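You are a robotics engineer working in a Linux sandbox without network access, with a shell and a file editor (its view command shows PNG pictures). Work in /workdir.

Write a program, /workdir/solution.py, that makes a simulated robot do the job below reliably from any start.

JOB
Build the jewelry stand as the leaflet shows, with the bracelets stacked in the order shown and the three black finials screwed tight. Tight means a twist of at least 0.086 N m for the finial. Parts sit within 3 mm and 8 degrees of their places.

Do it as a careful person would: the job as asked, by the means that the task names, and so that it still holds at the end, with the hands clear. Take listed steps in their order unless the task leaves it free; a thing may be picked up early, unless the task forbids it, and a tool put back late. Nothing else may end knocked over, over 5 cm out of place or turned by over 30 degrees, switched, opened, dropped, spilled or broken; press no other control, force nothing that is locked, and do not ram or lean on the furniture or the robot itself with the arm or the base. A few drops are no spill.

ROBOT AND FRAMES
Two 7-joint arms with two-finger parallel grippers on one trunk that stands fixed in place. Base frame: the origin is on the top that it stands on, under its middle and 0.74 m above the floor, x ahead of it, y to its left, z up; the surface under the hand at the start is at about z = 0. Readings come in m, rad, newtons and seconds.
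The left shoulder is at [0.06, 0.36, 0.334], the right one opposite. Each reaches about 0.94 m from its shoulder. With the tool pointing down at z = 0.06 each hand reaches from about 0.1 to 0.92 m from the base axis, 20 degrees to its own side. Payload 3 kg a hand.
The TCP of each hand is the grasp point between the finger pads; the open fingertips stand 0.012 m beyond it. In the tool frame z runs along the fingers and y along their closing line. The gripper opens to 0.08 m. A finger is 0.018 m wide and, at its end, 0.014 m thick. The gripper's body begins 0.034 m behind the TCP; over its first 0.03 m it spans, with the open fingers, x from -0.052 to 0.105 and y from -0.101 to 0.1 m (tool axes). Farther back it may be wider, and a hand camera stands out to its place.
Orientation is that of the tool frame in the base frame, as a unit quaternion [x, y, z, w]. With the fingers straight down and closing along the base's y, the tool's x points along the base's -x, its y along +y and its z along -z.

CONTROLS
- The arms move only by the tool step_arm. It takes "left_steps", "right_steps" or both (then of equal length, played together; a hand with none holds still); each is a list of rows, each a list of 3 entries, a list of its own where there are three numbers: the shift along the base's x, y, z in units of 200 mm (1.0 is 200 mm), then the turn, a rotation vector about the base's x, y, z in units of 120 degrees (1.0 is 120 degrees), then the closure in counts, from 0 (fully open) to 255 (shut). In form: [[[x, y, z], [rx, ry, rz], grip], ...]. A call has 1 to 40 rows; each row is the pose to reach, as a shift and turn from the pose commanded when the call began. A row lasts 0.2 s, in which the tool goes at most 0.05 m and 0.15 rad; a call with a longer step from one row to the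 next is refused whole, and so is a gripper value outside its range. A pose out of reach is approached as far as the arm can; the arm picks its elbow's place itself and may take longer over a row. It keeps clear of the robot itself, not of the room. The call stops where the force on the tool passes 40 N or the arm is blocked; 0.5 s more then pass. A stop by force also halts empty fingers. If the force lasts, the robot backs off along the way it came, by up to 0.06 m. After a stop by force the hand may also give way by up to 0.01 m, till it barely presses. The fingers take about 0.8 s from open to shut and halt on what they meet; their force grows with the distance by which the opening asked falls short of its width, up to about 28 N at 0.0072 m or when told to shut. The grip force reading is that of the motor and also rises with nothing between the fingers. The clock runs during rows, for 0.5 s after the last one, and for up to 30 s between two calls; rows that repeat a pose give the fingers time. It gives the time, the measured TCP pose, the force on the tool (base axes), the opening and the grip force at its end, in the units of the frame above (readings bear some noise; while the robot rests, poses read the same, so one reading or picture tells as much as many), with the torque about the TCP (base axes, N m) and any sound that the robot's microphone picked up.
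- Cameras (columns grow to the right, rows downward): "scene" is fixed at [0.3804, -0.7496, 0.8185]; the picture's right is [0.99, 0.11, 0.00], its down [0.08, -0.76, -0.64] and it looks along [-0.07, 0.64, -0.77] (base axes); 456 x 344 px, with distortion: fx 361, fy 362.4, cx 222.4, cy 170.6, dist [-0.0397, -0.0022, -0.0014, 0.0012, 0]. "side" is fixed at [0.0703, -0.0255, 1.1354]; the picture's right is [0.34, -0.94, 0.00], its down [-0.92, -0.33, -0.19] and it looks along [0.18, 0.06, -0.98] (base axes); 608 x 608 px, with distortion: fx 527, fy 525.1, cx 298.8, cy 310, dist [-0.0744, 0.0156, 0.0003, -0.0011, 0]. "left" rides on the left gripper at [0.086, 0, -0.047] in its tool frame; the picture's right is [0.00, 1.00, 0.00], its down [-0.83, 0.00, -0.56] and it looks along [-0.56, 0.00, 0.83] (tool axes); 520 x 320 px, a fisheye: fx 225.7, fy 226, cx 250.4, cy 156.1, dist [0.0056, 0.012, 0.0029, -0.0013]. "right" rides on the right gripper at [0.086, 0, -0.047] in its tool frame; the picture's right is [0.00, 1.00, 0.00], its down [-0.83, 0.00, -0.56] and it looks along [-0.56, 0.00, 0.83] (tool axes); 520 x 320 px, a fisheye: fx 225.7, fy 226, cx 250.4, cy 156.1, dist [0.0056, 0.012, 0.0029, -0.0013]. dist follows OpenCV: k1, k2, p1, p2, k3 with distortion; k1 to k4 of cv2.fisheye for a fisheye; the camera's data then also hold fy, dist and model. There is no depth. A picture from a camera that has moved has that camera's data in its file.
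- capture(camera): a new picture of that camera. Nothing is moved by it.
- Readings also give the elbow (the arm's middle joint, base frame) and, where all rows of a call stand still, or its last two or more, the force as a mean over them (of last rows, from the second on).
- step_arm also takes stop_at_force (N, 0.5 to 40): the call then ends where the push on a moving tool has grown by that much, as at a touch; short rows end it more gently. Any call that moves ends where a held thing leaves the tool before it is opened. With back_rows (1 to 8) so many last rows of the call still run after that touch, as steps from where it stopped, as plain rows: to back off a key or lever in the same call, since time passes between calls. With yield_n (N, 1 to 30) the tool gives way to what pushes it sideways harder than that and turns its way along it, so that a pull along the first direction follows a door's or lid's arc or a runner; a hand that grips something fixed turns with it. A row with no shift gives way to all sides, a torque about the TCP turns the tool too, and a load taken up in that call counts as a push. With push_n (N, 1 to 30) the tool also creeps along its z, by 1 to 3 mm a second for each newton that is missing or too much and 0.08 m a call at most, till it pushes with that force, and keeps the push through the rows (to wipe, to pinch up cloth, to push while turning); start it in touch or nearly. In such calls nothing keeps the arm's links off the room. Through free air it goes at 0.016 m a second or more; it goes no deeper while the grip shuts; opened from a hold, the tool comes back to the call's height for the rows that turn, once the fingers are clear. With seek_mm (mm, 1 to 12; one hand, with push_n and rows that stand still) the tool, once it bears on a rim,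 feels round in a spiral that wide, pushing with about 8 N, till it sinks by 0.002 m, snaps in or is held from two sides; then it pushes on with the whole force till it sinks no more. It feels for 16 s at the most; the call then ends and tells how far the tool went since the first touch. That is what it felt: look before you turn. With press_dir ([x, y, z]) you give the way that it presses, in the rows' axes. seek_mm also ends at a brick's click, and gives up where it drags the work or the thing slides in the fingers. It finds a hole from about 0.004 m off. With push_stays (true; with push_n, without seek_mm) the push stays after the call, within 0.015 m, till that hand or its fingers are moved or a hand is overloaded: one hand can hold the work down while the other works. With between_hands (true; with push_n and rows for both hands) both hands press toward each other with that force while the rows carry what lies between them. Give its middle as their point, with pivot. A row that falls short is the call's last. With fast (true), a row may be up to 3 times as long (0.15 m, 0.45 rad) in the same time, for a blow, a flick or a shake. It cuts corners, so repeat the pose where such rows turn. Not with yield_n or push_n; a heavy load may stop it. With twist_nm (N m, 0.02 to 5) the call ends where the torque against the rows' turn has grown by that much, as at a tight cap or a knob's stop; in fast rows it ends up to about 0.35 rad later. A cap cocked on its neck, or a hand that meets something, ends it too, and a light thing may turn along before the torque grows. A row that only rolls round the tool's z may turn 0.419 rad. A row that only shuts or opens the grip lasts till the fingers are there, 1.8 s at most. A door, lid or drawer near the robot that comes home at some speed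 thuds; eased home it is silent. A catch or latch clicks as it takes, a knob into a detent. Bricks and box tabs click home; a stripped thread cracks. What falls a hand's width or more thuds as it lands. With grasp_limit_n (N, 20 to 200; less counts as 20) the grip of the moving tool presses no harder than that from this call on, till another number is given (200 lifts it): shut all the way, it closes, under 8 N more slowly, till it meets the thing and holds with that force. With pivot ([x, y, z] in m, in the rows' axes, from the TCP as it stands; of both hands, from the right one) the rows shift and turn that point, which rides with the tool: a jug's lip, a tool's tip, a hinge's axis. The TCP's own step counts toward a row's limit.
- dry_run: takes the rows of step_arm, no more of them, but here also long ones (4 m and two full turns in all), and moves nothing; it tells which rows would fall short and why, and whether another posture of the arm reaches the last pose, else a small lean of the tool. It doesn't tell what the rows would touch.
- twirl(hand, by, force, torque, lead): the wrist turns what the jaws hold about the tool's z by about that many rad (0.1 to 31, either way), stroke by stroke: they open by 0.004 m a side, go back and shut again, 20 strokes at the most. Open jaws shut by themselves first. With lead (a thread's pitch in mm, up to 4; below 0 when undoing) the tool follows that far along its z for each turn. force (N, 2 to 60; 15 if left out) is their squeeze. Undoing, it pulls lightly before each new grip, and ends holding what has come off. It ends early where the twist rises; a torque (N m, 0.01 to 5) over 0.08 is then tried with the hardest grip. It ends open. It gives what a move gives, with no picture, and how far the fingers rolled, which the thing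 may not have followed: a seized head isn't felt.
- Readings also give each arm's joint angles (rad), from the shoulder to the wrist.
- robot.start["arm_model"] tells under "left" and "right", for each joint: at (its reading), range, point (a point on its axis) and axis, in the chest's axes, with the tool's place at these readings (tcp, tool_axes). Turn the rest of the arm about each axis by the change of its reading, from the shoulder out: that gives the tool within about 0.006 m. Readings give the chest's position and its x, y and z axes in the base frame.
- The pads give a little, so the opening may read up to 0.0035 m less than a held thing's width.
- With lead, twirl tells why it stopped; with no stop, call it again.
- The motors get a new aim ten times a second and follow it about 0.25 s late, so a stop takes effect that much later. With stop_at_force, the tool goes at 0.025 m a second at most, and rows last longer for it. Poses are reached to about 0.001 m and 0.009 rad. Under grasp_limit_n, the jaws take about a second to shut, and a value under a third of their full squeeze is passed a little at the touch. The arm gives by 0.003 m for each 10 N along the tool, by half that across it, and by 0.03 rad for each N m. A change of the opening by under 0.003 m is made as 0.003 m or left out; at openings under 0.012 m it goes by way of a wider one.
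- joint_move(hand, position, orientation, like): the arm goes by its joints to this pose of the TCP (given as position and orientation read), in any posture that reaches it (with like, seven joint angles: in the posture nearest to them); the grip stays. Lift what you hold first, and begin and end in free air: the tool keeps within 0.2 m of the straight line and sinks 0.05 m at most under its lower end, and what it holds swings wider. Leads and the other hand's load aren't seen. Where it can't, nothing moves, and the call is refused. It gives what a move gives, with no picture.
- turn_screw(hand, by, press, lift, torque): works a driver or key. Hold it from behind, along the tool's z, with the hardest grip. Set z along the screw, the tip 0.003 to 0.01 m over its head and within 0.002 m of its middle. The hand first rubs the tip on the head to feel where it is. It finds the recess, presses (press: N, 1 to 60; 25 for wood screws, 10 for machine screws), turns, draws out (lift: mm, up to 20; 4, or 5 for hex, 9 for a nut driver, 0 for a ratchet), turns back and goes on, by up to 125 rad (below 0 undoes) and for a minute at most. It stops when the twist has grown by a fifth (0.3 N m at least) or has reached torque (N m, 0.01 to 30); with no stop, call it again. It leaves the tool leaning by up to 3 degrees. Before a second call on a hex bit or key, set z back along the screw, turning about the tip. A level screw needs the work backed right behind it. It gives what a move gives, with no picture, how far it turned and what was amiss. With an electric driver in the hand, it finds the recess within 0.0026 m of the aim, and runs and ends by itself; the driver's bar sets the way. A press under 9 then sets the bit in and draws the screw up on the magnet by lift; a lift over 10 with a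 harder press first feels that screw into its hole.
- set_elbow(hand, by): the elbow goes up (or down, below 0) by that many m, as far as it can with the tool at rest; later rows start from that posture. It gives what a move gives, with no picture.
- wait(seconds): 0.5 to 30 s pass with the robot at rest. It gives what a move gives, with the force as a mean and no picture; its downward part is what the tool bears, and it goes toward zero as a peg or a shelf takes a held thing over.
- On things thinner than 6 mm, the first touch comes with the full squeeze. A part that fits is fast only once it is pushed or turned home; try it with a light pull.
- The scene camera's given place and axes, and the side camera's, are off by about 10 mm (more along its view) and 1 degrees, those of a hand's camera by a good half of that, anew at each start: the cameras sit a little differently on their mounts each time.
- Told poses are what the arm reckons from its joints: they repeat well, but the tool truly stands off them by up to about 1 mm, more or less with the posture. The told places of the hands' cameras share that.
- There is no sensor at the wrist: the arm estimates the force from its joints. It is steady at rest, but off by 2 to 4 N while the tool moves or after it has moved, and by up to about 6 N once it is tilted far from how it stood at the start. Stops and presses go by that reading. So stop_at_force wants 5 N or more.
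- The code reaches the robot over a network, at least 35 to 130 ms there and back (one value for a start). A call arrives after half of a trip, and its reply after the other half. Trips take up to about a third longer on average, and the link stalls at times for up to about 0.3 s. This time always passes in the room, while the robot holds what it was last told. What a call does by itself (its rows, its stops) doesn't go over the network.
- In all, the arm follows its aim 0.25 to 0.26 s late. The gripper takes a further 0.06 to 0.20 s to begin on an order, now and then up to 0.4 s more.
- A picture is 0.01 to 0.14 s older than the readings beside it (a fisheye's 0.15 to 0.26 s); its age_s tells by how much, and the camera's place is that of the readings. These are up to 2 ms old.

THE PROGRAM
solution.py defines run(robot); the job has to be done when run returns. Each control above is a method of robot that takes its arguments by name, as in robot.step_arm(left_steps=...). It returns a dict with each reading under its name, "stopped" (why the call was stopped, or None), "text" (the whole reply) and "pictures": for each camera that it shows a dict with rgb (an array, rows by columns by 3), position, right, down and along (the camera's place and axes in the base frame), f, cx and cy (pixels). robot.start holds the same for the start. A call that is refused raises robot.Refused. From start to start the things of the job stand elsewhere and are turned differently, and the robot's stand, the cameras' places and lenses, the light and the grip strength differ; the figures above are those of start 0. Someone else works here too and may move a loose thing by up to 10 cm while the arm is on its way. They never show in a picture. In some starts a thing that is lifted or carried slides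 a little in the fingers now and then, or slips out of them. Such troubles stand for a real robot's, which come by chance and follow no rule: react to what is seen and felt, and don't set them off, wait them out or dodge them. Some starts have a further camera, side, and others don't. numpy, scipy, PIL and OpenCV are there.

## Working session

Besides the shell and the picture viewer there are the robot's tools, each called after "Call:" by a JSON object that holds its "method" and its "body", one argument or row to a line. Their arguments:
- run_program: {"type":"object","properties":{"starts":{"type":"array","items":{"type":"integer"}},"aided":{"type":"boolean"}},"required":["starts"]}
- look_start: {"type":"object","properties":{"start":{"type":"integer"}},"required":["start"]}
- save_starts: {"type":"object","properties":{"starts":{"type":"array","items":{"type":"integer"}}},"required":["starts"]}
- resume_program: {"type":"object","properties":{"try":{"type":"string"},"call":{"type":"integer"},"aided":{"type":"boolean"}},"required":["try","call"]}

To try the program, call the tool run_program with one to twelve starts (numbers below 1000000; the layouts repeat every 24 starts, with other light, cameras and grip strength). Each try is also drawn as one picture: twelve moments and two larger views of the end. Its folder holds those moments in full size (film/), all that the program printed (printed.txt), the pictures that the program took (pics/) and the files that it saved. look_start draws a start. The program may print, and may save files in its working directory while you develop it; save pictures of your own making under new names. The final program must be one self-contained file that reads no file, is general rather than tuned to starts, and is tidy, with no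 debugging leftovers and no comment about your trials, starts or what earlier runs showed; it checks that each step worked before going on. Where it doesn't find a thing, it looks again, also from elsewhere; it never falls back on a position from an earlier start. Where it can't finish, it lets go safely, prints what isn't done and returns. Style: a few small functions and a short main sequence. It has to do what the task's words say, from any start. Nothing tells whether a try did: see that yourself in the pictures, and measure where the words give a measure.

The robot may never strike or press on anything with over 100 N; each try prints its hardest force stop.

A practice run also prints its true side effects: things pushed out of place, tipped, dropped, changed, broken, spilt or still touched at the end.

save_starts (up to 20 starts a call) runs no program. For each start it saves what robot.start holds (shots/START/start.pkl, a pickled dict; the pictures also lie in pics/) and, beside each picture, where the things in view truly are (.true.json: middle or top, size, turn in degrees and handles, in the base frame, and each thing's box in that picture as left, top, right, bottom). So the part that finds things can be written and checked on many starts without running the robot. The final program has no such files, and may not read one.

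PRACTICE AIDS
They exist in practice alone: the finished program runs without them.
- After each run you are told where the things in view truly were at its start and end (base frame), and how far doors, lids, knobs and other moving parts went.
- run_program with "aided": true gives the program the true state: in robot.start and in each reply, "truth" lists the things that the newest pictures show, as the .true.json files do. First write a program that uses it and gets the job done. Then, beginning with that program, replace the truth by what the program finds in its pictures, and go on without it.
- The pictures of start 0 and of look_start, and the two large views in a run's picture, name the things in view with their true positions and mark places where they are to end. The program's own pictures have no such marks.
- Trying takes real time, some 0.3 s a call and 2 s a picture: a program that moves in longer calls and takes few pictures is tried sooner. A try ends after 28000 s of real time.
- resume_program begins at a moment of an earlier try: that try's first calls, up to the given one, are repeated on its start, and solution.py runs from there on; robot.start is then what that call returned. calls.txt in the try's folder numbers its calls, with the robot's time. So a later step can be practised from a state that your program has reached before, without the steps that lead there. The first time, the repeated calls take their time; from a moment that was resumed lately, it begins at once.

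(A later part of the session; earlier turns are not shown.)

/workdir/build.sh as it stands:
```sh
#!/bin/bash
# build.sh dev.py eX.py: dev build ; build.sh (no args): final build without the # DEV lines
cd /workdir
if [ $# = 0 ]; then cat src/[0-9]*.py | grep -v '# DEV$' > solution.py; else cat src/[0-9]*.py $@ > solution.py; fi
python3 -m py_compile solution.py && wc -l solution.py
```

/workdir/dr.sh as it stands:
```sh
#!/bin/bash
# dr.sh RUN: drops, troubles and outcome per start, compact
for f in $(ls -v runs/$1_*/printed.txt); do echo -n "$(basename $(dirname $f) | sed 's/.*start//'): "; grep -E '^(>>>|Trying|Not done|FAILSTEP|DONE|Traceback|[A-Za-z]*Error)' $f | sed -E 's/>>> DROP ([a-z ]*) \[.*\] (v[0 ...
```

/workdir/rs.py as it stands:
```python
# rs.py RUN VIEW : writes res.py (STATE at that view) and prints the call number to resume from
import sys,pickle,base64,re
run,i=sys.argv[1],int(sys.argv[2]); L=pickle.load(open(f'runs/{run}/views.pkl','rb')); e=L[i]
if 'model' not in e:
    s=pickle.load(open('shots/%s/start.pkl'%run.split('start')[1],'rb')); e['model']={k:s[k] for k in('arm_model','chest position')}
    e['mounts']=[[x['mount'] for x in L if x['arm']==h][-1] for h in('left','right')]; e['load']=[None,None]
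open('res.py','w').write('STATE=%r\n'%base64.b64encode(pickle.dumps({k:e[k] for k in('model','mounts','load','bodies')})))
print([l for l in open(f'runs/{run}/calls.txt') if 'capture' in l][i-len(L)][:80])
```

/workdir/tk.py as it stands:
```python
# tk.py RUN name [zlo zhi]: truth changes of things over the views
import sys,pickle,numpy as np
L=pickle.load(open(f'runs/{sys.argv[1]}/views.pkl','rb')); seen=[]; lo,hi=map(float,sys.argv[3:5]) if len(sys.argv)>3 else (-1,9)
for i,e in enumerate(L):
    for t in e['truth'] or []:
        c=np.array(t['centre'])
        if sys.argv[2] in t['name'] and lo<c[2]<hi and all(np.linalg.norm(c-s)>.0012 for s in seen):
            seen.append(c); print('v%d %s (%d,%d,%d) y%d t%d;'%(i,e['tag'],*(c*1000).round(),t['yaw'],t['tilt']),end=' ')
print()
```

Call:
{"method": "resume_program", "body": {
  "try": "034_start78",
  "call": 888,
  "aided": true
}}

```text
start 78: the program ran to its end; ended at 1934 s after 228 calls; force stops 0; side effects: none; picture: runs/035_start78/film.png
truly, at the start (base frame, m): marble base middle [0.252, 0.108, 0.026], turned 90.0 degrees; bracelet column middle [0.407, -0.121, 0.042], turned 178.0 degrees; resin bracelet middle [0.236, -0.23, 0.014], turned -90.0 degrees; resin bracelet middle [0.11, -0.215, 0.008], turned -92.0 degrees; resin bracelet middle [0.332, -0.221, 0.014], turned -173.0 degrees; ring cone middle [0.43, 0.252, 0.035], turned 11.0 degrees; ring cone middle [0.302, -0.11, 0.035], turned 166.0 degrees; earring cup middle [0.389, -0.001, 0.015], turned -123.0 degrees; tall brass post middle [0.391, 0.355, 0.111], turned -90.0 degrees; necklace bar middle [0.301, 0.551, 0.009], turned -178.0 degrees; medium brass post middle [0.391, 0.41, 0.091], turned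 -90.0 degrees; necklace bar middle [0.297, 0.362, 0.021], turned 31.0 degrees; short brass post middle [0.391, 0.3, 0.071], turned -90.0 degrees; necklace bar middle [0.461, 0.463, 0.009], turned -98.0 degrees; finial middle [0.193, 0.55, 0.012], turned 11.0 degrees; finial middle [0.379, 0.472, 0.018], turned -80.0 degrees
truly, at the end (base frame, m): marble base middle [0.252, 0.108, 0.026], turned 90.0 degrees; bracelet column middle [0.277, 0.02, 0.06], turned 57.0 degrees; resin bracelet middle [0.277, 0.019, 0.032], turned -148.0 degrees; resin bracelet middle [0.278, 0.02, 0.048], turned -124.0 degrees; resin bracelet middle [0.277, 0.021, 0.064], turned 20.0 degrees; ring cone middle [0.284, 0.144, 0.053], turned 163.0 degrees; ring cone middle [0.283, 0.096, 0.053], turned -133.0 degrees; earring cup middle [0.281, 0.207, 0.027], turned 102.0 degrees; tall brass post middle [0.203, 0.019, 0.129], turned 0.0 degrees; necklace bar middle [0.301, 0.551, 0.009], turned -178.0 degrees; medium brass post middle [0.391, 0.41, 0.091], turned -90.0 degrees; necklace bar middle [0.297, 0.362, 0.021], turned 31.0 degrees; short brass post middle [0.391, 0.3, 0.071], turned -90.0 degrees; necklace bar middle [0.461, 0.463, 0.009], turned -98.0 degrees; finial middle [0.193, 0.55, 0.012], turned 11.0 degrees; finial middle [0.379, 0.472, 0.018], turned -80.0 degrees
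```

```bash
cd /workdir && grep -v "^ *$" runs/035_start78/printed.txt | cut -c1-190 | head -60
```

```text
  base gain 0.00 [ 0.91 -0.97  0.    0.    0.    0.26]
  stock medi 0.72 shor 0.62 bar 0.71 bar 0.75 bar 0.56 fini 0.60 fini 0.46 fini 0.49
  seen tall post 0.01 [392. 299. 128.] 0; 0.01 [390. 411. 127.] 1; 0.32 [459. 128.   4.] 92; 0.04 [455. 243.   6.] 89; 0.04 [465.  13.   3.] 89;
tall post left [458.85 128.14   3.93]
  settle v6 fit 0.42 lean 88.8 off flat 232.3 [458.31 134.96   3.03]
  shoves 69 cramp now 4.00
  shoves 72 cramp now 4.00
  hover v8 sure 0.04 pitch 29
Trying again: the tall post has moved.
  base gain 0.00 [ 0.65 -0.46  0.   -0.    0.    0.27]
  stock medi 0.72 shor 0.69 bar 0.74 bar 0.74 bar 0.56 fini 0.63 fini 0.46 fini 0.44 tall 0.62
tall post left [458.31 134.96   3.03]
  settle v15 fit 0.51 lean 91.1 off flat 232.2 [456.28 126.38   7.36]
  shoves 68 cramp now 4.02
  shoves 74 cramp now 4.03
  hover v19 sure 0.10 pitch -16
tall post left [456.28 126.38   7.36]
  settle v20 fit 0.63 lean 89.9 off flat 231.7 [454.24 127.01   6.09]
  shoves 53 cramp now 4.03
  shoves 64 cramp now 4.02
  hover v24 sure 0.16 pitch -16
  pushed [   6.57 -187.89    0.  ] [   4.52 -123.46    0.19] [-1.6  1.6 -0.1]
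tall post right [457.96 -56.93   6.09]
  settle v25 fit 0.68 lean 89.6 off flat 231.7 [458.37   8.28   5.37]
  shoves 120 cramp now 4.01
  shoves 120 cramp now 4.04
  hover v29 sure 0.11 pitch 25
  pushed [   0.42 -188.      0.  ] [   0.69 -187.77   -0.07] [-2.   0.  -0.4]
tall post right [ 472.75 -174.02    5.37]
  settle v30 fit 0.72 lean 90.1 off flat 232.8 [ 467.5  -101.37    5.21]
  hover v34 sure 0.44 pitch 12
  gripped [ 2.6   0.12  1.06  0.31  0.02 -2.45] [ 6.1 -1.1 -0.6] 0.0315 False
  ## right step_arm t1803 v35 right joints allow a turn about the tool's z of: [1.92, -5.236] | stopped in row 3 (right hand): the held thing left the tool; the commanded pose is now the mea
Trying again: the tall post slipped out of the fingers.
  base gain 0.00 [ 0.69 -0.48  0.    0.    0.    0.28]
  stock medi 0.78 shor 0.64 bar 0.75 bar 0.69 bar 0.53 fini 0.62 fini 0.48 fini 0.47 tall 0.42
  seen tall post 0.27 [ 479. -104.   -3.] 94; 0.03 [ 503. -214.   -7.] 93;
tall post right [ 479.21 -104.05   -2.94]
  settle v41 fit 0.70 lean 90.0 off flat 233.7 [470.85 -99.75   3.96]
  hover v45 sure 0.18 pitch -0
  gripped [ 0.06 -0.24  0.5   0.07  0.09 -0.3 ] [ 0.6 -1.9 -1.2] 0.0113 True
  hold v46 fit 0.69 alt 0.50 w 11.3 [-2.45  0.27 -3.13 -0.01 -0.31  0.02] 
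  hold v47 fit 0.59 alt 0.55 w 11.3 [-2.97 -0.49 -0.58  0.01  0.19  0.23] 
  carrier fit 0.00 [0. 0. 0.] v47
  peck left 18.8 [-3.9 -1.  -3.5] [-0.2  -0.03 18.79 -0.15  0.76  0.06]
  peck left 18.8 [-1.2 -2.1 -1.4] [ 0.3  -0.16 18.79 -0.15  0.76  0.23]
  peck left 18.9 [-1.8 -1.2 -2.1] [ 0.52 -0.25 18.89 -0.23  0.76  0.15]
  peck left -3.5 [-2.2 -3.1  1.1] [ 0.74 -0.35 -3.46 -0.15  0.52  0.06]
  carrier fit 0.00 [0. 0. 0.] v49
  seated v49 sure 0.29 [-0.28 -1.17 -0.26] post(203,19,129 y0 t0)
  carrier fit 0.77 [ 0.36  0.   -0.57] v50
  seated v50 sure 0.23 [ 0.   -0.12 -0.19] post(203,19,129 y0 t0)
DONE
real 577 s cpu 279 s views 54
```

```bash
cd /workdir && ls -d runs/033_* runs/026_* | sed 's/runs.//' | tr '\n' ' '; awk 'length>120 && !/# DEV$/' src/*.py; (python t3.py 1 4 2>&1 | tail -8) ; ./build.sh dev.py e5.py
```

```text
026_start24 026_start25 026_start26 026_start27 026_start28 026_start29 026_start30 026_start31 026_start33 026_start34 026_start39 026_start40 033_start0 033_start1 033_start10 033_start11 033_start12 033_start13 033_start14 033_start2 033_start3 033_start5 033_start6 033_start8 1 sim 271 cpu 59 red Rp-12 yellLp-12 tealRp33 mediLp22 barRo-47w33[406,-425 l0]R barLp46o27[405,325 l89]L finiLp12
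4 sim 262 cpu 76 coneRp12 coneRp13 red Rp-12 yellLp12 tealRp44 mediLp22 shorLp22 barLp12 barLp33 barLo-49[255,-224 l0]L finiLp33
2090 solution.py
```

Call:
{"method": "run_program", "body": {
  "starts": [4,7,9,15,16,17,18,19,20,21,22,23],
  "aided": true
}}

```text
start 4: the program ran to its end; ended at 2542 s after 1393 calls; force stops 0; side effects: none; picture: runs/036_start4/film.png
truly, at the start (base frame, m): marble base middle [0.346, 0.05, 0.026], turned -90.0 degrees; bracelet column middle [0.423, -0.175, 0.042], turned -4.0 degrees; resin bracelet middle [0.202, -0.307, 0.012], turned -153.0 degrees; resin bracelet middle [0.233, -0.191, 0.014], turned 156.0 degrees; resin bracelet middle [0.408, -0.314, 0.014], turned 140.0 degrees; ring cone middle [0.479, 0.26, 0.035], turned -148.0 degrees; ring cone middle [0.466, 0.195, 0.035], turned 0.0 degrees; earring cup middle [0.464, -0.025, 0.015], turned -90.0 degrees; tall brass post middle [0.441, 0.305, 0.111], turned -90.0 degrees; necklace bar middle [0.316, 0.48, 0.012], turned 145.0 degrees; medium brass post middle [0.441, 0.36, 0.091], turned -90.0 degrees; necklace bar middle [0.48, 0.357, 0.015], turned 101.0 degrees; short brass post middle [0.441, 0.25, 0.071], turned -90.0 degrees; necklace bar middle [0.328, 0.354, 0.02], turned -59.0 degrees; finial middle [0.405, 0.343, 0.018], turned 148.0 degrees; finial middle [0.249, 0.305, 0.018], turned -166.0 degrees
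truly, at the end (base frame, m): marble base middle [0.346, 0.05, 0.026], turned -90.0 degrees; bracelet column middle [0.32, 0.138, 0.06], turned -57.0 degrees; resin bracelet middle [0.32, 0.138, 0.032], turned -151.0 degrees; resin bracelet middle [0.32, 0.138, 0.048], turned -131.0 degrees; resin bracelet middle [0.321, 0.139, 0.064], turned 101.0 degrees; ring cone middle [0.314, 0.014, 0.053], turned 101.0 degrees; ring cone middle [0.314, 0.062, 0.053], turned 85.0 degrees; earring cup middle [0.318, -0.048, 0.027], turned -150.0 degrees; tall brass post middle [0.394, 0.14, 0.129], turned -180.0 degrees; necklace bar middle [0.316, 0.48, 0.012], turned 145.0 degrees; medium brass post middle [0.394, 0.05, 0.109], turned 90.0 degrees; necklace bar middle [0.48, 0.357, 0.015], turned 101.0 degrees; short brass post middle [0.405, -0.3, 0.012], turned -46.0 degrees; necklace bar middle [0.328, 0.355, 0.02], turned -59.0 degrees; finial middle [0.405, 0.343, 0.018], turned 148.0 degrees; finial middle [0.249, 0.305, 0.018], turned -166.0 degrees

start 7: the program ran to its end; ended at 5163 s after 2606 calls; force stops 1, the hardest at 40 N; side effects: none; picture: runs/036_start7/film.png
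truly, at the start (base frame, m): marble base middle [0.346, 0.0, 0.026], turned -90.0 degrees; bracelet column middle [0.386, -0.198, 0.042], turned 130.0 degrees; resin bracelet middle [0.242, -0.347, 0.014], turned 60.0 degrees; resin bracelet middle [0.127, -0.211, 0.008], turned 59.0 degrees; resin bracelet middle [0.43, -0.361, 0.014], turned -128.0 degrees; ring cone middle [0.402, 0.187, 0.035], turned 14.0 degrees; ring cone middle [0.451, 0.031, 0.035], turned -55.0 degrees; earring cup middle [0.308, -0.198, 0.015], turned 0.0 degrees; tall brass post middle [0.441, 0.255, 0.111], turned -90.0 degrees; necklace bar middle [0.483, 0.384, 0.015], turned -35.0 degrees; medium brass post middle [0.441, 0.31, 0.091], turned -90.0 degrees; necklace bar middle [0.228, -0.011, 0.015], turned -102.0 degrees; short brass post middle [0.441, 0.2, 0.071], turned -90.0 degrees; necklace bar middle [0.328, 0.421, 0.009], turned 173.0 degrees; finial middle [0.489, 0.239, 0.018], turned 67.0 degrees; finial middle [0.385, 0.354, 0.018], turned -159.0 degrees
truly, at the end (base frame, m): marble base middle [0.337, -0.007, 0.026], turned -86.0 degrees; bracelet column middle [0.304, 0.078, 0.06], turned -140.0 degrees; resin bracelet middle [0.306, 0.079, 0.032], turned 79.0 degrees; resin bracelet middle [0.304, 0.077, 0.048], turned 121.0 degrees; resin bracelet middle [0.305, 0.078, 0.064], turned -65.0 degrees; ring cone middle [0.304, 0.002, 0.053], turned -106.0 degrees; ring cone middle [0.523, 0.046, 0.01], turned 37.0 degrees; earring cup middle [0.317, -0.108, 0.027], turned -21.0 degrees; tall brass post middle [0.378, 0.086, 0.129], turned -175.0 degrees; necklace bar middle [0.392, -0.094, 0.143], turned -89.0 degrees; medium brass post middle [0.385, -0.004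, 0.109], turned -89.0 degrees; necklace bar middle [0.385, -0.004, 0.183], turned -93.0 degrees; short brass post middle [0.392, -0.094, 0.089], turned -178.0 degrees; necklace bar middle [0.378, 0.086, 0.223], turned 94.0 degrees; finial middle [0.425, -0.049, 0.018], turned -49.0 degrees; finial middle [0.392, -0.094, 0.155], turned -20.0 degrees

start 9: the program ran to its end; ended at 2875 s after 1394 calls; force stops 0; side effects: none; picture: runs/036_start9/film.png
truly, at the start (base frame, m): marble base middle [0.346, -0.05, 0.026], turned -90.0 degrees; bracelet column middle [0.466, -0.196, 0.042], turned -87.0 degrees; resin bracelet middle [0.199, -0.402, 0.012], turned 161.0 degrees; resin bracelet middle [0.264, -0.269, 0.014], turned 33.0 degrees; resin bracelet middle [0.401, -0.343, 0.014], turned -54.0 degrees; ring cone middle [0.452, 0.051, 0.035], turned 140.0 degrees; ring cone middle [0.399, 0.144, 0.035], turned 165.0 degrees; earring cup middle [0.46, -0.08, 0.015], turned -2.0 degrees; tall brass post middle [0.441, 0.205, 0.111], turned -90.0 degrees; necklace bar middle [0.222, 0.163, 0.015], turned -46.0 degrees; medium brass post middle [0.441, 0.26, 0.091], turned -90.0 degrees; necklace bar middle [0.48, 0.327, 0.015], turned 39.0 degrees; short brass post middle [0.441, 0.15, 0.071], turned -90.0 degrees; necklace bar middle [0.226, 0.045, 0.015], turned 79.0 degrees; finial middle [0.226, 0.388, 0.012], turned -73.0 degrees; finial middle [0.295, 0.247, 0.018], turned 78.0 degrees
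truly, at the end (base frame, m): marble base middle [0.346, -0.05, 0.026], turned -90.0 degrees; bracelet column middle [0.32, 0.038, 0.06], turned -17.0 degrees; resin bracelet middle [0.32, 0.039, 0.032], turned 142.0 degrees; resin bracelet middle [0.321, 0.038, 0.048], turned -94.0 degrees; resin bracelet middle [0.32, 0.039, 0.064], turned 43.0 degrees; ring cone middle [0.314, -0.038, 0.053], turned -142.0 degrees; ring cone middle [0.314, -0.086, 0.053], turned 137.0 degrees; earring cup middle [0.318, -0.147, 0.027], turned 145.0 degrees; tall brass post middle [0.394, 0.04, 0.129], turned -90.0 degrees; necklace bar middle [0.454, -0.127, 0.015], turned -108.0 degrees; medium brass post middle [0.394, -0.05, 0.109], turned -180.0 degrees; necklace bar middle [0.394, -0.14, 0.143], turned 90.0 degrees; short brass post middle [0.394, -0.14, 0.089], turned -90.0 degrees; necklace bar middle [0.394, -0.049, 0.183], turned -90.0 degrees; finial middle [0.226, 0.388, 0.012], turned -73.0 degrees; finial middle [0.295, 0.247, 0.018], turned 78.0 degrees

start 15: the program ran to its end; ended at 1827 s after 826 calls; force stops 1, the hardest at 42 N; side effects: none; picture: runs/036_start15/film.png
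truly, at the start (base frame, m): marble base middle [0.346, -0.05, 0.026], turned -90.0 degrees; bracelet column middle [0.417, -0.271, 0.042], turned 58.0 degrees; resin bracelet middle [0.219, -0.409, 0.014], turned 121.0 degrees; resin bracelet middle [0.236, -0.273, 0.014], turned 10.0 degrees; resin bracelet middle [0.343, -0.362, 0.014], turned 89.0 degrees; ring cone middle [0.455, 0.057, 0.035], turned 100.0 degrees; ring cone middle [0.447, 0.005, 0.035], turned -108.0 degrees; earring cup middle [0.464, -0.125, 0.015], turned -90.0 degrees; tall brass post middle [0.441, 0.205, 0.111], turned -90.0 degrees; necklace bar middle [0.217, 0.222, 0.018], turned -150.0 degrees; medium brass post middle [0.441, 0.26, 0.091], turned -90.0 degrees; necklace bar middle [0.235, 0.007, 0.015], turned 85.0 degrees; short brass post middle [0.441, 0.15, 0.071], turned -90.0 degrees; necklace bar middle [0.326, 0.19, 0.023], turned -120.0 degrees; finial middle [0.238, 0.397, 0.012], turned 34.0 degrees; finial middle [0.435, 0.365, 0.012], turned -5.0 degrees
truly, at the end (base frame, m): marble base middle [0.346, -0.05, 0.026], turned -90.0 degrees; bracelet column middle [0.026, 0.219, 0.027], turned 95.0 degrees; resin bracelet middle [0.219, -0.409, 0.014], turned 121.0 degrees; resin bracelet middle [0.236, -0.273, 0.014], turned 10.0 degrees; resin bracelet middle [0.343, -0.362, 0.014], turned 89.0 degrees; ring cone middle [0.314, -0.086, 0.053], turned -177.0 degrees; ring cone middle [0.307, -0.037, 0.057], turned 121.0 degrees; earring cup middle [0.318, -0.148, 0.027], turned -57.0 degrees; tall brass post middle [0.441, 0.205, 0.111], turned -90.0 degrees; necklace bar middle [0.217, 0.222, 0.018], turned -149.0 degrees; medium brass post middle [0.441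, 0.26, 0.091], turned -90.0 degrees; necklace bar middle [0.235, 0.007, 0.015], turned 85.0 degrees; short brass post middle [0.441, 0.15, 0.071], turned -90.0 degrees; necklace bar middle [0.326, 0.19, 0.023], turned -120.0 degrees; finial middle [0.238, 0.397, 0.012], turned 34.0 degrees; finial middle [0.435, 0.365, 0.012], turned -5.0 degrees

start 16: the program ran to its end; ended at 2720 s after 1454 calls; force stops 1, the hardest at 45 N; side effects: none; picture: runs/036_start16/film.png
truly, at the start (base frame, m): marble base middle [0.349, 0.04, 0.026], turned -90.0 degrees; bracelet column middle [0.459, -0.179, 0.042], turned 162.0 degrees; resin bracelet middle [0.202, -0.324, 0.012], turned -155.0 degrees; resin bracelet middle [0.126, -0.156, 0.008], turned 80.0 degrees; resin bracelet middle [0.44, -0.309, 0.014], turned -71.0 degrees; ring cone middle [0.464, 0.155, 0.035], turned 48.0 degrees; ring cone middle [0.37, -0.126, 0.035], turned -96.0 degrees; earring cup middle [0.468, 0.038, 0.015], turned -93.0 degrees; tall brass post middle [0.444, 0.295, 0.111], turned -90.0 degrees; necklace bar middle [0.206, 0.039, 0.009], turned -89.0 degrees; medium brass post middle [0.444, 0.35, 0.091], turned -90.0 degrees; necklace bar middle [0.464, 0.429, 0.015], turned -122.0 degrees; short brass post middle [0.444, 0.24, 0.071], turned -90.0 degrees; necklace bar middle [0.201, 0.38, 0.01], turned -16.0 degrees; finial middle [0.489, 0.318, 0.018], turned -78.0 degrees; finial middle [0.287, 0.448, 0.015], turned -148.0 degrees
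truly, at the end (base frame, m): marble base middle [0.349, 0.04, 0.026], turned -90.0 degrees; bracelet column middle [0.323, 0.128, 0.06], turned -171.0 degrees; resin bracelet middle [0.324, 0.129, 0.032], turned 32.0 degrees; resin bracelet middle [0.323, 0.128, 0.048], turned 138.0 degrees; resin bracelet middle [0.324, 0.129, 0.064], turned 169.0 degrees; ring cone middle [0.317, 0.005, 0.053], turned 12.0 degrees; ring cone middle [0.317, 0.053, 0.053], turned -148.0 degrees; earring cup middle [0.321, -0.058, 0.027], turned -135.0 degrees; tall brass post middle [0.397, 0.13, 0.129], turned 87.0 degrees; necklace bar middle [0.397, -0.05, 0.143], turned 84.0 degrees; medium brass post middle [0.397, 0.04, 0.109], turned 178.0 degrees; necklace bar middle [0.397, 0.131, 0.223], turned 85.0 degrees; short brass post middle [0.397, -0.05, 0.089], turned 177.0 degrees; necklace bar middle [0.397, 0.041, 0.183], turned -92.0 degrees; finial middle [0.397, -0.05, 0.155], turned 1.0 degrees; finial middle [0.397, 0.04, 0.195], turned -131.0 degrees

start 17: the program ran to its end; ended at 1214 s after 809 calls; force stops 0; side effects: none; picture: runs/036_start17/film.png
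truly, at the start (base frame, m): marble base middle [0.346, 0.05, 0.026], turned -90.0 degrees; bracelet column middle [0.365, -0.172, 0.042], turned 36.0 degrees; resin bracelet middle [0.286, -0.28, 0.014], turned -90.0 degrees; resin bracelet middle [0.217, -0.176, 0.014], turned 71.0 degrees; resin bracelet middle [0.481, -0.31, 0.014], turned 81.0 degrees; ring cone middle [0.476, 0.113, 0.035], turned -104.0 degrees; ring cone middle [0.466, 0.054, 0.035], turned -142.0 degrees; earring cup middle [0.464, -0.025, 0.015], turned -90.0 degrees; tall brass post middle [0.441, 0.305, 0.111], turned -90.0 degrees; necklace bar middle [0.229, 0.235, 0.015], turned -2.0 degrees; medium brass post middle [0.441, 0.36, 0.091], turned -90.0 degrees; necklace bar middle [0.258, 0.47, 0.013], turned 156.0 degrees; short brass post middle [0.441, 0.25, 0.071], turned -90.0 degrees; necklace bar middle [0.38, 0.361, 0.02], turned -116.0 degrees; finial middle [0.199, 0.333, 0.012], turned -15.0 degrees; finial middle [0.243, 0.081, 0.018], turned 111.0 degrees
truly, at the end (base frame, m): marble base middle [0.346, 0.05, 0.026], turned -90.0 degrees; bracelet column middle [0.32, 0.139, 0.06], turned -44.0 degrees; resin bracelet middle [0.345, 0.02, 0.062], turned 147.0 degrees; resin bracelet middle [0.217, -0.176, 0.014], turned 71.0 degrees; resin bracelet middle [0.481, -0.31, 0.014], turned 81.0 degrees; ring cone middle [0.314, 0.014, 0.053], turned 180.0 degrees; ring cone middle [0.314, 0.062, 0.053], turned -39.0 degrees; earring cup middle [0.318, -0.047, 0.027], turned 114.0 degrees; tall brass post middle [0.441, 0.305, 0.111], turned -90.0 degrees; necklace bar middle [0.229, 0.235, 0.015], turned -2.0 degrees; medium brass post middle [0.441, 0.36, 0.091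], turned -90.0 degrees; necklace bar middle [0.258, 0.47, 0.012], turned 156.0 degrees; short brass post middle [0.441, 0.25, 0.071], turned -90.0 degrees; necklace bar middle [0.38, 0.361, 0.02], turned -116.0 degrees; finial middle [0.199, 0.333, 0.012], turned -15.0 degrees; finial middle [0.243, 0.081, 0.018], turned 111.0 degrees

start 18: the program ran to its end; ended at 3512 s after 2456 calls; force stops 0; side effects: none; picture: runs/036_start18/film.png
truly, at the start (base frame, m): marble base middle [0.346, 0.15, 0.026], turned -90.0 degrees; bracelet column middle [0.409, -0.069, 0.042], turned -52.0 degrees; resin bracelet middle [0.286, -0.18, 0.014], turned -90.0 degrees; resin bracelet middle [0.144, -0.138, 0.008], turned 38.0 degrees; resin bracelet middle [0.455, -0.208, 0.014], turned -161.0 degrees; ring cone middle [0.399, 0.342, 0.035], turned 18.0 degrees; ring cone middle [0.485, 0.018, 0.035], turned -173.0 degrees; earring cup middle [0.464, 0.075, 0.015], turned -90.0 degrees; tall brass post middle [0.441, 0.405, 0.111], turned -90.0 degrees; necklace bar middle [0.221, 0.318, 0.015], turned 87.0 degrees; medium brass post middle [0.441, 0.46, 0.091], turned -90.0 degrees; necklace bar middle [0.337, 0.559, 0.014], turned 87.0 degrees; short brass post middle [0.441, 0.35, 0.071], turned -90.0 degrees; necklace bar middle [0.314, 0.406, 0.015], turned -169.0 degrees; finial middle [0.432, 0.511, 0.018], turned -136.0 degrees; finial middle [0.21, 0.491, 0.016], turned 79.0 degrees
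truly, at the end (base frame, m): marble base middle [0.353, 0.148, 0.026], turned -91.0 degrees; bracelet column middle [0.328, 0.236, 0.06], turned -116.0 degrees; resin bracelet middle [0.329, 0.236, 0.032], turned 114.0 degrees; resin bracelet middle [0.329, 0.236, 0.048], turned 36.0 degrees; resin bracelet middle [0.33, 0.236, 0.064], turned 109.0 degrees; ring cone middle [0.321, 0.112, 0.053], turned -133.0 degrees; ring cone middle [0.321, 0.16, 0.053], turned 117.0 degrees; earring cup middle [0.324, 0.051, 0.027], turned 1.0 degrees; tall brass post middle [0.403, 0.237, 0.129], turned 89.0 degrees; necklace bar middle [0.33, -0.15, 0.015], turned -180.0 degrees; medium brass post middle [0.401, 0.147, 0.109], turned -1.0 degrees; necklace bar middle [0.4, 0.057, 0.143], turned 89.0 degrees; short brass post middle [0.399, 0.057, 0.089], turned -1.0 degrees; necklace bar middle [0.401, 0.147, 0.183], turned 90.0 degrees; finial middle [0.446, 0.507, 0.018], turned -137.0 degrees; finial middle [0.216, 0.491, 0.014], turned 81.0 degrees

start 19: the program ran to its end; ended at 1982 s after 1236 calls; force stops 0; side effects: none; picture: runs/036_start19/film.png
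truly, at the start (base frame, m): marble base middle [0.346, 0.0, 0.026], turned -90.0 degrees; bracelet column middle [0.469, -0.179, 0.042], turned -96.0 degrees; resin bracelet middle [0.191, -0.349, 0.012], turned 74.0 degrees; resin bracelet middle [0.12, -0.217, 0.008], turned -65.0 degrees; resin bracelet middle [0.486, -0.298, 0.014], turned -5.0 degrees; ring cone middle [0.455, 0.093, 0.035], turned 158.0 degrees; ring cone middle [0.466, 0.03, 0.035], turned -90.0 degrees; earring cup middle [0.466, -0.047, 0.015], turned 9.0 degrees; tall brass post middle [0.441, 0.255, 0.111], turned -90.0 degrees; necklace bar middle [0.23, 0.212, 0.015], turned -135.0 degrees; medium brass post middle [0.441, 0.31, 0.091], turned -90.0 degrees; necklace bar middle [0.28, 0.434, 0.009], turned 179.0 degrees; short brass post middle [0.441, 0.2, 0.071], turned -90.0 degrees; necklace bar middle [0.356, 0.24, 0.023], turned -90.0 degrees; finial middle [0.199, 0.334, 0.012], turned -52.0 degrees; finial middle [0.313, 0.302, 0.018], turned 174.0 degrees
truly, at the end (base frame, m): marble base middle [0.346, 0.0, 0.026], turned -90.0 degrees; bracelet column middle [0.32, 0.088, 0.06], turned -114.0 degrees; resin bracelet middle [0.32, 0.087, 0.032], turned -17.0 degrees; resin bracelet middle [0.32, 0.088, 0.048], turned -79.0 degrees; resin bracelet middle [0.321, 0.089, 0.064], turned 11.0 degrees; ring cone middle [0.314, -0.036, 0.053], turned -165.0 degrees; ring cone middle [0.314, 0.012, 0.053], turned 102.0 degrees; earring cup middle [0.318, -0.099, 0.027], turned 14.0 degrees; tall brass post middle [0.394, 0.09, 0.129], turned -90.0 degrees; necklace bar middle [0.225, 0.213, 0.015], turned -147.0 degrees; medium brass post middle [0.394, 0.0, 0.109], turned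 180.0 degrees; necklace bar middle [0.275, -0.269, 0.015], turned 120.0 degrees; short brass post middle [0.405, -0.299, 0.012], turned -150.0 degrees; necklace bar middle [0.356, 0.24, 0.023], turned -90.0 degrees; finial middle [0.199, 0.334, 0.012], turned -52.0 degrees; finial middle [0.313, 0.302, 0.018], turned 174.0 degrees

start 20: the program ran to its end; ended at 3622 s after 2022 calls; force stops 0; side effects: none; picture: runs/036_start20/film.png
truly, at the start (base frame, m): marble base middle [0.346, 0.15, 0.026], turned -90.0 degrees; bracelet column middle [0.471, -0.01, 0.042], turned -86.0 degrees; resin bracelet middle [0.269, -0.17, 0.014], turned -117.0 degrees; resin bracelet middle [0.286, -0.065, 0.014], turned -90.0 degrees; resin bracelet middle [0.438, -0.161, 0.014], turned -157.0 degrees; ring cone middle [0.398, 0.319, 0.035], turned -168.0 degrees; ring cone middle [0.402, 0.371, 0.035], turned -61.0 degrees; earring cup middle [0.462, 0.126, 0.015], turned -7.0 degrees; tall brass post middle [0.441, 0.405, 0.111], turned -90.0 degrees; necklace bar middle [0.309, 0.549, 0.015], turned -9.0 degrees; medium brass post middle [0.441, 0.46, 0.091], turned -90.0 degrees; necklace bar middle [0.306, 0.39, 0.023], turned -90.0 degrees; short brass post middle [0.441, 0.35, 0.071], turned -90.0 degrees; necklace bar middle [0.493, 0.528, 0.015], turned 37.0 degrees; finial middle [0.204, 0.461, 0.012], turned -52.0 degrees; finial middle [0.227, 0.604, 0.012], turned 160.0 degrees
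truly, at the end (base frame, m): marble base middle [0.346, 0.15, 0.026], turned -90.0 degrees; bracelet column middle [0.321, 0.238, 0.06], turned 95.0 degrees; resin bracelet middle [0.321, 0.238, 0.032], turned 106.0 degrees; resin bracelet middle [0.321, 0.237, 0.048], turned -61.0 degrees; resin bracelet middle [0.321, 0.238, 0.064], turned -78.0 degrees; ring cone middle [0.315, 0.162, 0.053], turned -116.0 degrees; ring cone middle [0.314, 0.114, 0.053], turned 48.0 degrees; earring cup middle [0.318, 0.051, 0.027], turned -67.0 degrees; tall brass post middle [0.394, 0.24, 0.129], turned 90.0 degrees; necklace bar middle [0.394, 0.06, 0.143], turned -98.0 degrees; medium brass post middle [0.394, 0.15, 0.109], turned -92.0 degrees; necklace bar middle [0.394, 0.24, 0.223], turned 89.0 degrees; short brass post middle [0.394, 0.06, 0.089], turned -92.0 degrees; necklace bar middle [0.394, 0.15, 0.183], turned -95.0 degrees; finial middle [0.394, 0.15, 0.195], turned 93.0 degrees; finial middle [0.512, 0.272, 0.012], turned -6.0 degrees

start 21: the program ran to its end; ended at 2387 s after 1515 calls; force stops 0; side effects: none; picture: runs/036_start21/film.png
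truly, at the start (base frame, m): marble base middle [0.322, 0.131, 0.026], turned -101.0 degrees; bracelet column middle [0.472, -0.058, 0.042], turned -91.0 degrees; resin bracelet middle [0.197, -0.225, 0.012], turned 41.0 degrees; resin bracelet middle [0.131, -0.11, 0.008], turned -9.0 degrees; resin bracelet middle [0.406, -0.188, 0.014], turned -21.0 degrees; ring cone middle [0.473, 0.225, 0.035], turned -176.0 degrees; ring cone middle [0.364, -0.064, 0.035], turned -83.0 degrees; earring cup middle [0.464, 0.075, 0.015], turned -90.0 degrees; tall brass post middle [0.441, 0.405, 0.111], turned -90.0 degrees; necklace bar middle [0.217, 0.455, 0.015], turned -111.0 degrees; medium brass post middle [0.441, 0.46, 0.091], turned -90.0 degrees; necklace bar middle [0.342, 0.554, 0.014], turned 11.0 degrees; short brass post middle [0.441, 0.35, 0.071], turned -90.0 degrees; necklace bar middle [0.329, 0.435, 0.022], turned -145.0 degrees; finial middle [0.476, 0.422, 0.018], turned -78.0 degrees; finial middle [0.205, 0.586, 0.012], turned 41.0 degrees
truly, at the end (base frame, m): marble base middle [0.322, 0.131, 0.026], turned -101.0 degrees; bracelet column middle [0.314, 0.222, 0.06], turned 13.0 degrees; resin bracelet middle [0.314, 0.222, 0.032], turned 44.0 degrees; resin bracelet middle [0.313, 0.223, 0.048], turned -9.0 degrees; resin bracelet middle [0.314, 0.222, 0.064], turned 2.0 degrees; ring cone middle [0.284, 0.102, 0.053], turned -122.0 degrees; ring cone middle [0.293, 0.149, 0.053], turned -127.0 degrees; earring cup middle [0.276, 0.04, 0.027], turned 130.0 degrees; tall brass post middle [0.386, 0.21, 0.129], turned 79.0 degrees; necklace bar middle [0.37, 0.122, 0.183], turned -102.0 degrees; medium brass post middle [0.369, 0.122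, 0.109], turned -11.0 degrees; necklace bar middle [0.352, 0.033, 0.143], turned -101.0 degrees; short brass post middle [0.352, 0.033, 0.089], turned -11.0 degrees; necklace bar middle [0.64, -0.534, 0.009], turned -115.0 degrees; finial middle [0.476, 0.422, 0.018], turned -78.0 degrees; finial middle [0.205, 0.586, 0.012], turned 41.0 degrees

start 22: the program ran to its end; ended at 2192 s after 1341 calls; force stops 0; side effects: none; picture: runs/036_start22/film.png
truly, at the start (base frame, m): marble base middle [0.346, -0.05, 0.026], turned -90.0 degrees; bracelet column middle [0.47, -0.265, 0.042], turned 171.0 degrees; resin bracelet middle [0.234, -0.399, 0.014], turned -119.0 degrees; resin bracelet middle [0.266, -0.264, 0.014], turned -150.0 degrees; resin bracelet middle [0.403, -0.4, 0.014], turned 79.0 degrees; ring cone middle [0.478, -0.049, 0.035], turned 23.0 degrees; ring cone middle [0.481, -0.185, 0.035], turned 140.0 degrees; earring cup middle [0.469, 0.03, 0.015], turned 13.0 degrees; tall brass post middle [0.441, 0.205, 0.111], turned -90.0 degrees; necklace bar middle [0.427, 0.346, 0.015], turned 99.0 degrees; medium brass post middle [0.441, 0.26, 0.091], turned -90.0 degrees; necklace bar middle [0.321, 0.213, 0.023], turned 103.0 degrees; short brass post middle [0.441, 0.15, 0.071], turned -90.0 degrees; necklace bar middle [0.223, 0.301, 0.015], turned -142.0 degrees; finial middle [0.488, 0.206, 0.018], turned -22.0 degrees; finial middle [0.288, 0.405, 0.012], turned -92.0 degrees
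truly, at the end (base frame, m): marble base middle [0.346, -0.05, 0.026], turned -90.0 degrees; bracelet column middle [0.32, 0.038, 0.06], turned -106.0 degrees; resin bracelet middle [0.32, 0.038, 0.032], turned -120.0 degrees; resin bracelet middle [0.319, 0.037, 0.048], turned -73.0 degrees; resin bracelet middle [0.319, 0.038, 0.064], turned 142.0 degrees; ring cone middle [0.314, -0.038, 0.053], turned 80.0 degrees; ring cone middle [0.315, -0.086, 0.053], turned -127.0 degrees; earring cup middle [0.318, -0.148, 0.027], turned 43.0 degrees; tall brass post middle [0.394, 0.04, 0.129], turned -92.0 degrees; necklace bar middle [0.394, -0.14, 0.143], turned 84.0 degrees; medium brass post middle [0.394, -0.05, 0.109], turned 179.0 degrees; necklace bar middle [0.394, 0.04, 0.223], turned 86.0 degrees; short brass post middle [0.394, -0.14, 0.089], turned -93.0 degrees; necklace bar middle [0.394, -0.05, 0.183], turned 87.0 degrees; finial middle [0.394, -0.14, 0.155], turned -43.0 degrees; finial middle [0.394, -0.05, 0.195], turned 178.0 degrees

start 23: the program ran to its end; ended at 2605 s after 1123 calls; force stops 0; side effects: none; picture: runs/036_start23/film.png
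truly, at the start (base frame, m): marble base middle [0.296, 0.0, 0.026], turned -90.0 degrees; bracelet column middle [0.328, -0.218, 0.042], turned 146.0 degrees; resin bracelet middle [0.206, -0.319, 0.014], turned -180.0 degrees; resin bracelet middle [0.236, -0.215, 0.014], turned -90.0 degrees; resin bracelet middle [0.428, -0.312, 0.014], turned 178.0 degrees; ring cone middle [0.423, 0.074, 0.035], turned -97.0 degrees; ring cone middle [0.416, 0.03, 0.035], turned -90.0 degrees; earring cup middle [0.415, -0.107, 0.015], turned -102.0 degrees; tall brass post middle [0.391, 0.255, 0.111], turned -90.0 degrees; necklace bar middle [0.252, 0.262, 0.015], turned 178.0 degrees; medium brass post middle [0.391, 0.31, 0.091], turned -90.0 degrees; necklace bar middle [0.269, 0.388, 0.015], turned 89.0 degrees; short brass post middle [0.391, 0.2, 0.071], turned -90.0 degrees; necklace bar middle [0.151, 0.145, 0.014], turned -173.0 degrees; finial middle [0.195, 0.059, 0.018], turned 82.0 degrees; finial middle [0.151, 0.216, 0.012], turned -173.0 degrees
truly, at the end (base frame, m): marble base middle [0.296, 0.0, 0.026], turned -90.0 degrees; bracelet column middle [0.27, 0.088, 0.06], turned -112.0 degrees; resin bracelet middle [0.27, 0.088, 0.032], turned -104.0 degrees; resin bracelet middle [0.27, 0.087, 0.048], turned -32.0 degrees; resin bracelet middle [0.271, 0.089, 0.064], turned 60.0 degrees; ring cone middle [0.264, -0.036, 0.053], turned -161.0 degrees; ring cone middle [0.264, 0.012, 0.053], turned -9.0 degrees; earring cup middle [0.268, -0.098, 0.027], turned -10.0 degrees; tall brass post middle [0.344, 0.09, 0.129], turned 0.0 degrees; necklace bar middle [0.252, 0.262, 0.015], turned 178.0 degrees; medium brass post middle [0.344, 0.0, 0.109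], turned -180.0 degrees; necklace bar middle [0.269, 0.388, 0.015], turned 89.0 degrees; short brass post middle [0.486, 0.099, 0.056], turned -92.0 degrees; necklace bar middle [0.151, 0.145, 0.014], turned -173.0 degrees; finial middle [0.195, 0.059, 0.018], turned 82.0 degrees; finial middle [0.151, 0.216, 0.012], turned -173.0 degrees
```

```bash
cd /workdir; ./dr.sh 036 | cut -c1-1100
```

```text
4: <cone v22> <cone v43> fingers missed the cone. <column v66> <yellow bracelet v140> <teal bracelet v168> <tall post v191> <medium post v210> medium post has moved. <short post v249> 13x right arm has no clear way. FAILSTEP the short post could not be fitted v340 DONE 
7: <cone v22> ~cone <cone v46> cone has been put down again and again. <column v98> column does not sit in its place. <cup v115> 2x fingers missed the cone. cone nogrip. <tall post v256> <medium post v275> ~bar <bar v358> seat of the finial gone. <finial v396> <finial v417> finial is not on its stud. <finial v429> 3x finial nogrip. finial gone. 6x finial nogrip. finial gone. finial nogrip. 2x finial gone. finial nogrip. FAILSTEP the finial could not be fitted v595 DONE 
9: <cone v29> <cone v48> <cup v78> <red bracelet v102> <yellow bracelet v132> <teal bracelet v162> <medium post v192> <bar v236> FAILSTEP the bar could not be fitted v333 DONE 
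15: <column v36> >>> still held 0.0524 something lies where the column was to be put down. column does not sit in its place. cup gone. fingers missed the column. <cup v91> 9x left arm has no clear way. FAILSTEP the column could not be fitted v198 DONE 
16: <teal bracelet v77> <medium post v107> medium post nogrip. ~medium post <short post v172> <bar v200> <finial v298> DONE 
17: <cone v22> <cup v61> 3x cup gone. <red bracelet v117> 9x no red bracelet is in sight. red bracelet gone. no red bracelet is in sight. red bracelet gone. no red bracelet is in sight. red bracelet gone. FAILSTEP the red bracelet could not be fitted v213 DONE 
18: <cone v22> <cone v43> <column v64> <red bracelet v92> <bar v175> <bar v203> <bar v231> 9x bar has been put down again and again. FAILSTEP the bar could not be fitted v434 DONE 
19: <cone v22> <cone v57> <cup v87> <tall post v156> <short post v195> short post gone. 11x right arm has no clear way. FAILSTEP the short post could not be fitted v291 DONE 
20: <cone v29> teal bracelet has moved. <teal bracelet v81> <medium post v118> <short post v137> short post nogrip. ~bar <bar v196> bar gone. ~bar <finial v268> <finial v287> <finial v313> finial gone. 2x finial nogrip. finial gone. 2x finial nogrip. 2x finial gone. finial nogrip. 4x finial gone. finial nogrip. 3x finial gone. FAILSTEP the finial could not be fitted v505 DONE 
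21: <cone v22> <cone v43> <column v78> <cup v99> <red bracelet v118> <yellow bracelet v141> <teal bracelet v164> <medium post v194> medium post nogrip. <bar v255> bar gone. 3x no bar is in sight. bar gone. 3x no bar is in sight. 4x bar gone. 2x no bar is in sight. bar gone. FAILSTEP the bar could not be fitted v389 DONE 
22: <cone v22> >>> still held 0.0196 <cone v24> <cup v43> <medium post v93> <bar v121> 4x met bar. <bar v186> <finial v235> <finial v247> <finial v259> DONE 
23: <cone v29> <cone v41> <column v62> <yellow bracelet v120> <tall post v154> <short post v191> FAILSTEP the short post could not be fitted v267 DONE 
```

```bash
cd /workdir && cp -r src good036; f() { grep -v "^  \(stock\|base gain\|carrier\|seen\)" runs/036_start$1/printed.txt | grep -A$3 -m1 "$2" | cut -c1-150; echo; }; f 4 "DROP short" 12; f 19 "DROP short" 14; f 18 "DROP bar.*v231" 30; grep -h "^real" runs/036*/printed.txt | tr '\n' ';'
```

```text
>>> DROP short post [455.79 246.33 136.97] v249
Trying again: the short post slipped out of the fingers.
short post right [456.98 170.1   14.75]
  settle v255 fit 0.57 lean 98.6 off flat 145.5 [454.86 177.72  18.39]
  hover v259 sure 0.06 pitch 33
  gripped [ 0.15  0.21 -0.   -0.08  0.01 -0.  ] [-1.2  2.7 -0.6] 0.0119 False
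  hold v260 fit 0.67 alt 0.57 w 11.9 [ 0.71  0.88  1.57  0.06 -0.08 -0.02] 
  hold v261 fit 0.78 alt 0.72 w 11.9 [ 0.62  0.16 -1.61  0.09  0.23 -0.09] 
  set down [ 409.19 -301.63   23.73] lean 89 -0.5390237219284576
short post right [ 409.19 -301.63   23.73]
  settle v262 fit 0.59 lean 89.7 off flat 141.2 [ 408.48 -302.06   12.66]
  hover v266 sure 0.30 pitch 12
  gripped [-0.38 -0.54 -0.62  0.14 -0.06  0.27] [ 0.  -0.3  0.8] 0.0112 True

>>> DROP short post [448.74  -7.44 150.24] v195
Trying again: the short post slipped out of the fingers.
short post left [278.11 425.11  65.77]
  settle v201 fit 0.35 lean 96.0 off flat 147.3 [288.59 435.13   7.47]
  hover v205 sure 0.06 pitch 33
  gripped [ 0.01  0.48 -0.01 -0.04  0.1   0.03] [-0.7  1.9  0.1] 0.0092 False
  hold v206 fit 0.54 alt 0.45 w 9.2 [-0.51  1.69 -0.58  0.12 -0.04 -0.12] 
  hold v207 fit 0.59 alt 0.52 w 9.2 [-2.12  0.93  1.13  0.14 -0.02 -0.15] 
  set down [ 280.69 -276.75    9.03] lean 90 -0.6685668933262348
short post right [ 280.69 -276.75    9.03]
  settle v208 fit 0.34 lean 89.0 off flat 144.6 [ 279.87 -276.51    8.15]
Trying again: the short post is not where it was.
short post right [421.33 -44.63  71.51]
  settle v218 fit 0.63 lean 89.8 off flat 142.5 [397.56 -31.49  29.47]
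  hover v222 sure 0.33 pitch 12

>>> DROP bar [ 243.06 -130.49   85.7 ] v231
Trying again: the bar slipped out of the fingers.
bar left [ 241.09 -125.21   19.13]
  settle v237 fit 0.64 lean 3.4 off flat 0.8 [ 241.18 -126.54   15.13]
  hover v241 sure 0.42 pitch 0
  gripped [ 0.08  0.31 -0.1  -0.1   0.06  0.  ] [ 0.6  1.4 -0.2] 0.0175 True
  peck left 17.7 [0.6 0.  0. ] [ 0.48 -0.45 17.65 -0.03 -0.5  -0.03]
  peck left 17.7 [ 0.8  0.3 -0.8] [ 0.23 -0.21 17.65 -0.27 -0.25 -0.03]
  peck left 17.6 [ 0.1 -0.3 -0.7] [ 0.22  0.65 17.55 -0.27 -0.58  0.05]
  peck left 17.7 [ 0.2 -0.3  0.3] [ 0.65  0.13 17.65 -0.03 -0.5   0.05]
  peck left 17.7 [ 0.3  0.3 -0.3] [-0.05 -0.22 17.65 -0.27 -0.41  0.05]
  peck left 17.6 [ 0.3 -0.2 -1.1] [ 0.05  0.12 17.55  0.06 -0.09  0.05]
  peck left 16.6 [-0.3  0.3 -0.2] [ 0.45 -0.1  16.55 -0.11 -0.41  0.05]
  peck left 17.5 [ 0.  -1.   0.9] [ 0.91  0.38 17.45 -0.19  0.15  0.05]
  peck left 17.4 [-1.2  0.5 -0.6] [ 0.48 -0.15 17.35 -0.35 -0.17  0.05]
  peck left 17.4 [ 0.8 -0.8  0. ] [ 0.26 -0.15 17.35 -0.11 -0.25  0.05]
  peck left 16.6 [0.9 0.8 0.1] [ 0.21 -0.18 16.55 -0.19 -0.66  0.05]
  peck left 16.6 [-0.2  0.8  0.3] [ 0.14 -0.13 16.55  0.14 -0.33 -0.03]
  peck left 16.4 [-0.6 -0.4  0.1] [ 0.83 -0.42 16.35 -0.11 -0.25 -0.03]
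  peck left 16.7 [-0.1 -0.5  0. ] [ 0.57 -0.23 16.65 -0.19 -0.17  0.05]
  peck left 16.8 [-0.2  1.7 -0.2] [-0.26 -0.54 16.75 -0.27 -0.09 -0.03]
  peck left 17.6 [-1.  -0.6  0.4] [ 0.5   0.18 17.55 -0.27 -0.58 -0.03]
  set down [ 255.55 -125.13   14.6 ] lean 1 -0.4568165506107641
bar left [ 255.55 -125.13   15.  ]
  settle v248 fit 0.64 lean 1.8 off flat 0.6 [ 256.1  -124.84   14.91]
  hover v252 sure 0.46 pitch -0
  gripped [ 0.03 -0.01  0.6   0.14 -0.21 -0.38] [0.3 0.4 1.6] 0.0175 True
  peck left 17.8 [ 0.   1.  -0.9] [ 0.32 -0.52 17.75 -0.19 -0.09  0.21]
  peck left 17.7 [ 0.2 -1.2  1.5] [ 0.48  0.62 17.65 -0.03  0.07  0.21]
  peck left 17.8 [-0.2 -0.6  0.8] [ 0.52 -0.16 17.75 -0.19 -0.41  0.21]
  peck left 17.5 [0.5 0.8 0.2] [-0.1  -0.36 17.45  0.13  0.23  0.21]

real 4800 s cpu 1292 s views 198;real 5283 s cpu 867 s views 319;real 1657 s cpu 238 s views 213;real 5826 s cpu 338 s views 434;real 3099 s cpu 420 s views 292;real 5718 s cpu 1205 s views 505;real 3690 s cpu 572 s views 389;real 3198 s cpu 267 s views 295;real 5942 s cpu 1906 s views 267;real 4496 s cpu 797 s views 341;real 8895 s cpu 2387 s views 595;real 5917 s cpu 1807 s views 333;
```

```bash
cd /workdir && f() { grep -v "^  \(stock\|base gain\|carrier\|seen\)" runs/036_start$1/printed.txt | grep -B$3 -m1 "$2" | cut -c1-150; echo; }; f 4 "no clear" 2; f 19 "no clear" 3; grep -n "carrier\|base gain\|DROP\|^bar" runs/036_start18/printed.txt | sed -n '/DROP bar/,$p' | head -26 | cut -c1-110; python tk.py 036_start18 base | tail -4; python tk.py 036_start18 "tall" | tail -4
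```

```text
  gripped [-0.38 -0.54 -0.62  0.14 -0.06  0.27] [ 0.  -0.3  0.8] 0.0112 True
  hold v267 fit 0.67 alt 0.59 w 11.2 [-2.1   0.51  0.6   0.07 -0.14 -0.22] 
Trying again: the right arm has no clear way.

  hover v229 sure 0.16 pitch -0
  gripped [ 0.08 -0.27 -0.4   0.11  0.03  0.44] [-0.2  0.3  1.7] 0.0115 True
  hold v230 fit 0.81 alt 0.61 w 11.5 [-1.31 -0.19  0.02  0.   -0.1   0.08] 
Trying again: the right arm has no clear way.

173:>>> DROP bar [ 255.92 -126.12   87.2 ] v175
175:  base gain 0.00 [-0.45 -0.31 -0.    0.    0.    0.48]
178:bar left [ 255.27 -124.54   18.63]
182:  carrier fit 0.56 [ 0.73 -0.62 -0.  ] v187
184:  carrier fit 0.55 [ 1.11 -0.05  0.  ] v189
186:bar left [314.59 406.46  15.78]
191:bar left [ 254.94 -125.27   15.  ]
195:>>> DROP bar [ 255.19 -126.14  101.7 ] v203
197:  base gain 0.00 [-0.99 -0.35  0.    0.   -0.    0.23]
200:bar left [ 253.52 -125.88   15.13]
204:  carrier fit 0.66 [ 0.42  0.27 -0.  ] v215
206:  carrier fit 0.63 [ 1.47 -0.48  0.  ] v217
208:bar left [220.79 319.65  13.71]
213:bar left [ 254.79 -125.61   15.  ]
217:>>> DROP bar [ 243.06 -130.49   85.7 ] v231
219:  base gain -0.00 [ 6.38 -2.91 -0.   -0.    0.   -0.48]
223:bar left [ 241.09 -125.21   19.13]
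227:  carrier fit 0.41 [-2.17  3.32  0.  ] v243
234:  carrier fit 0.39 [-4.05 -0.74 -0.  ] v245
246:bar left [ 255.55 -125.13   15.  ]
250:  carrier fit 0.35 [-2.35  2.26 -0.  ] v254
257:  carrier fit 0.40 [-2.22  3.28  0.  ] v256
269:bar left [ 305.4  -125.41   15.  ]
273:  carrier fit 0.40 [-2.  4.  0.] v265
280:  carrier fit 0.38 [-1.61  5.07 -0.  ] v267
293:  base gain -0.01 [ 5.95 -2.55 -0.   -0.   -0.   -0.58]
v0  (346,150,26) y-90 t0; v224 bar (353,148,26) y-91 t0; 
v0  (441,405,111) y-90 t0; v144 tall post (441,405,165) y-92 t0; v145 tall post (394,259,166) y90 t0; v146 tall post (393,219,166) y90 t0; v147 tall post (394,240,129) y90 t0; v224 bar (402,237,129) y89 t0; 
```

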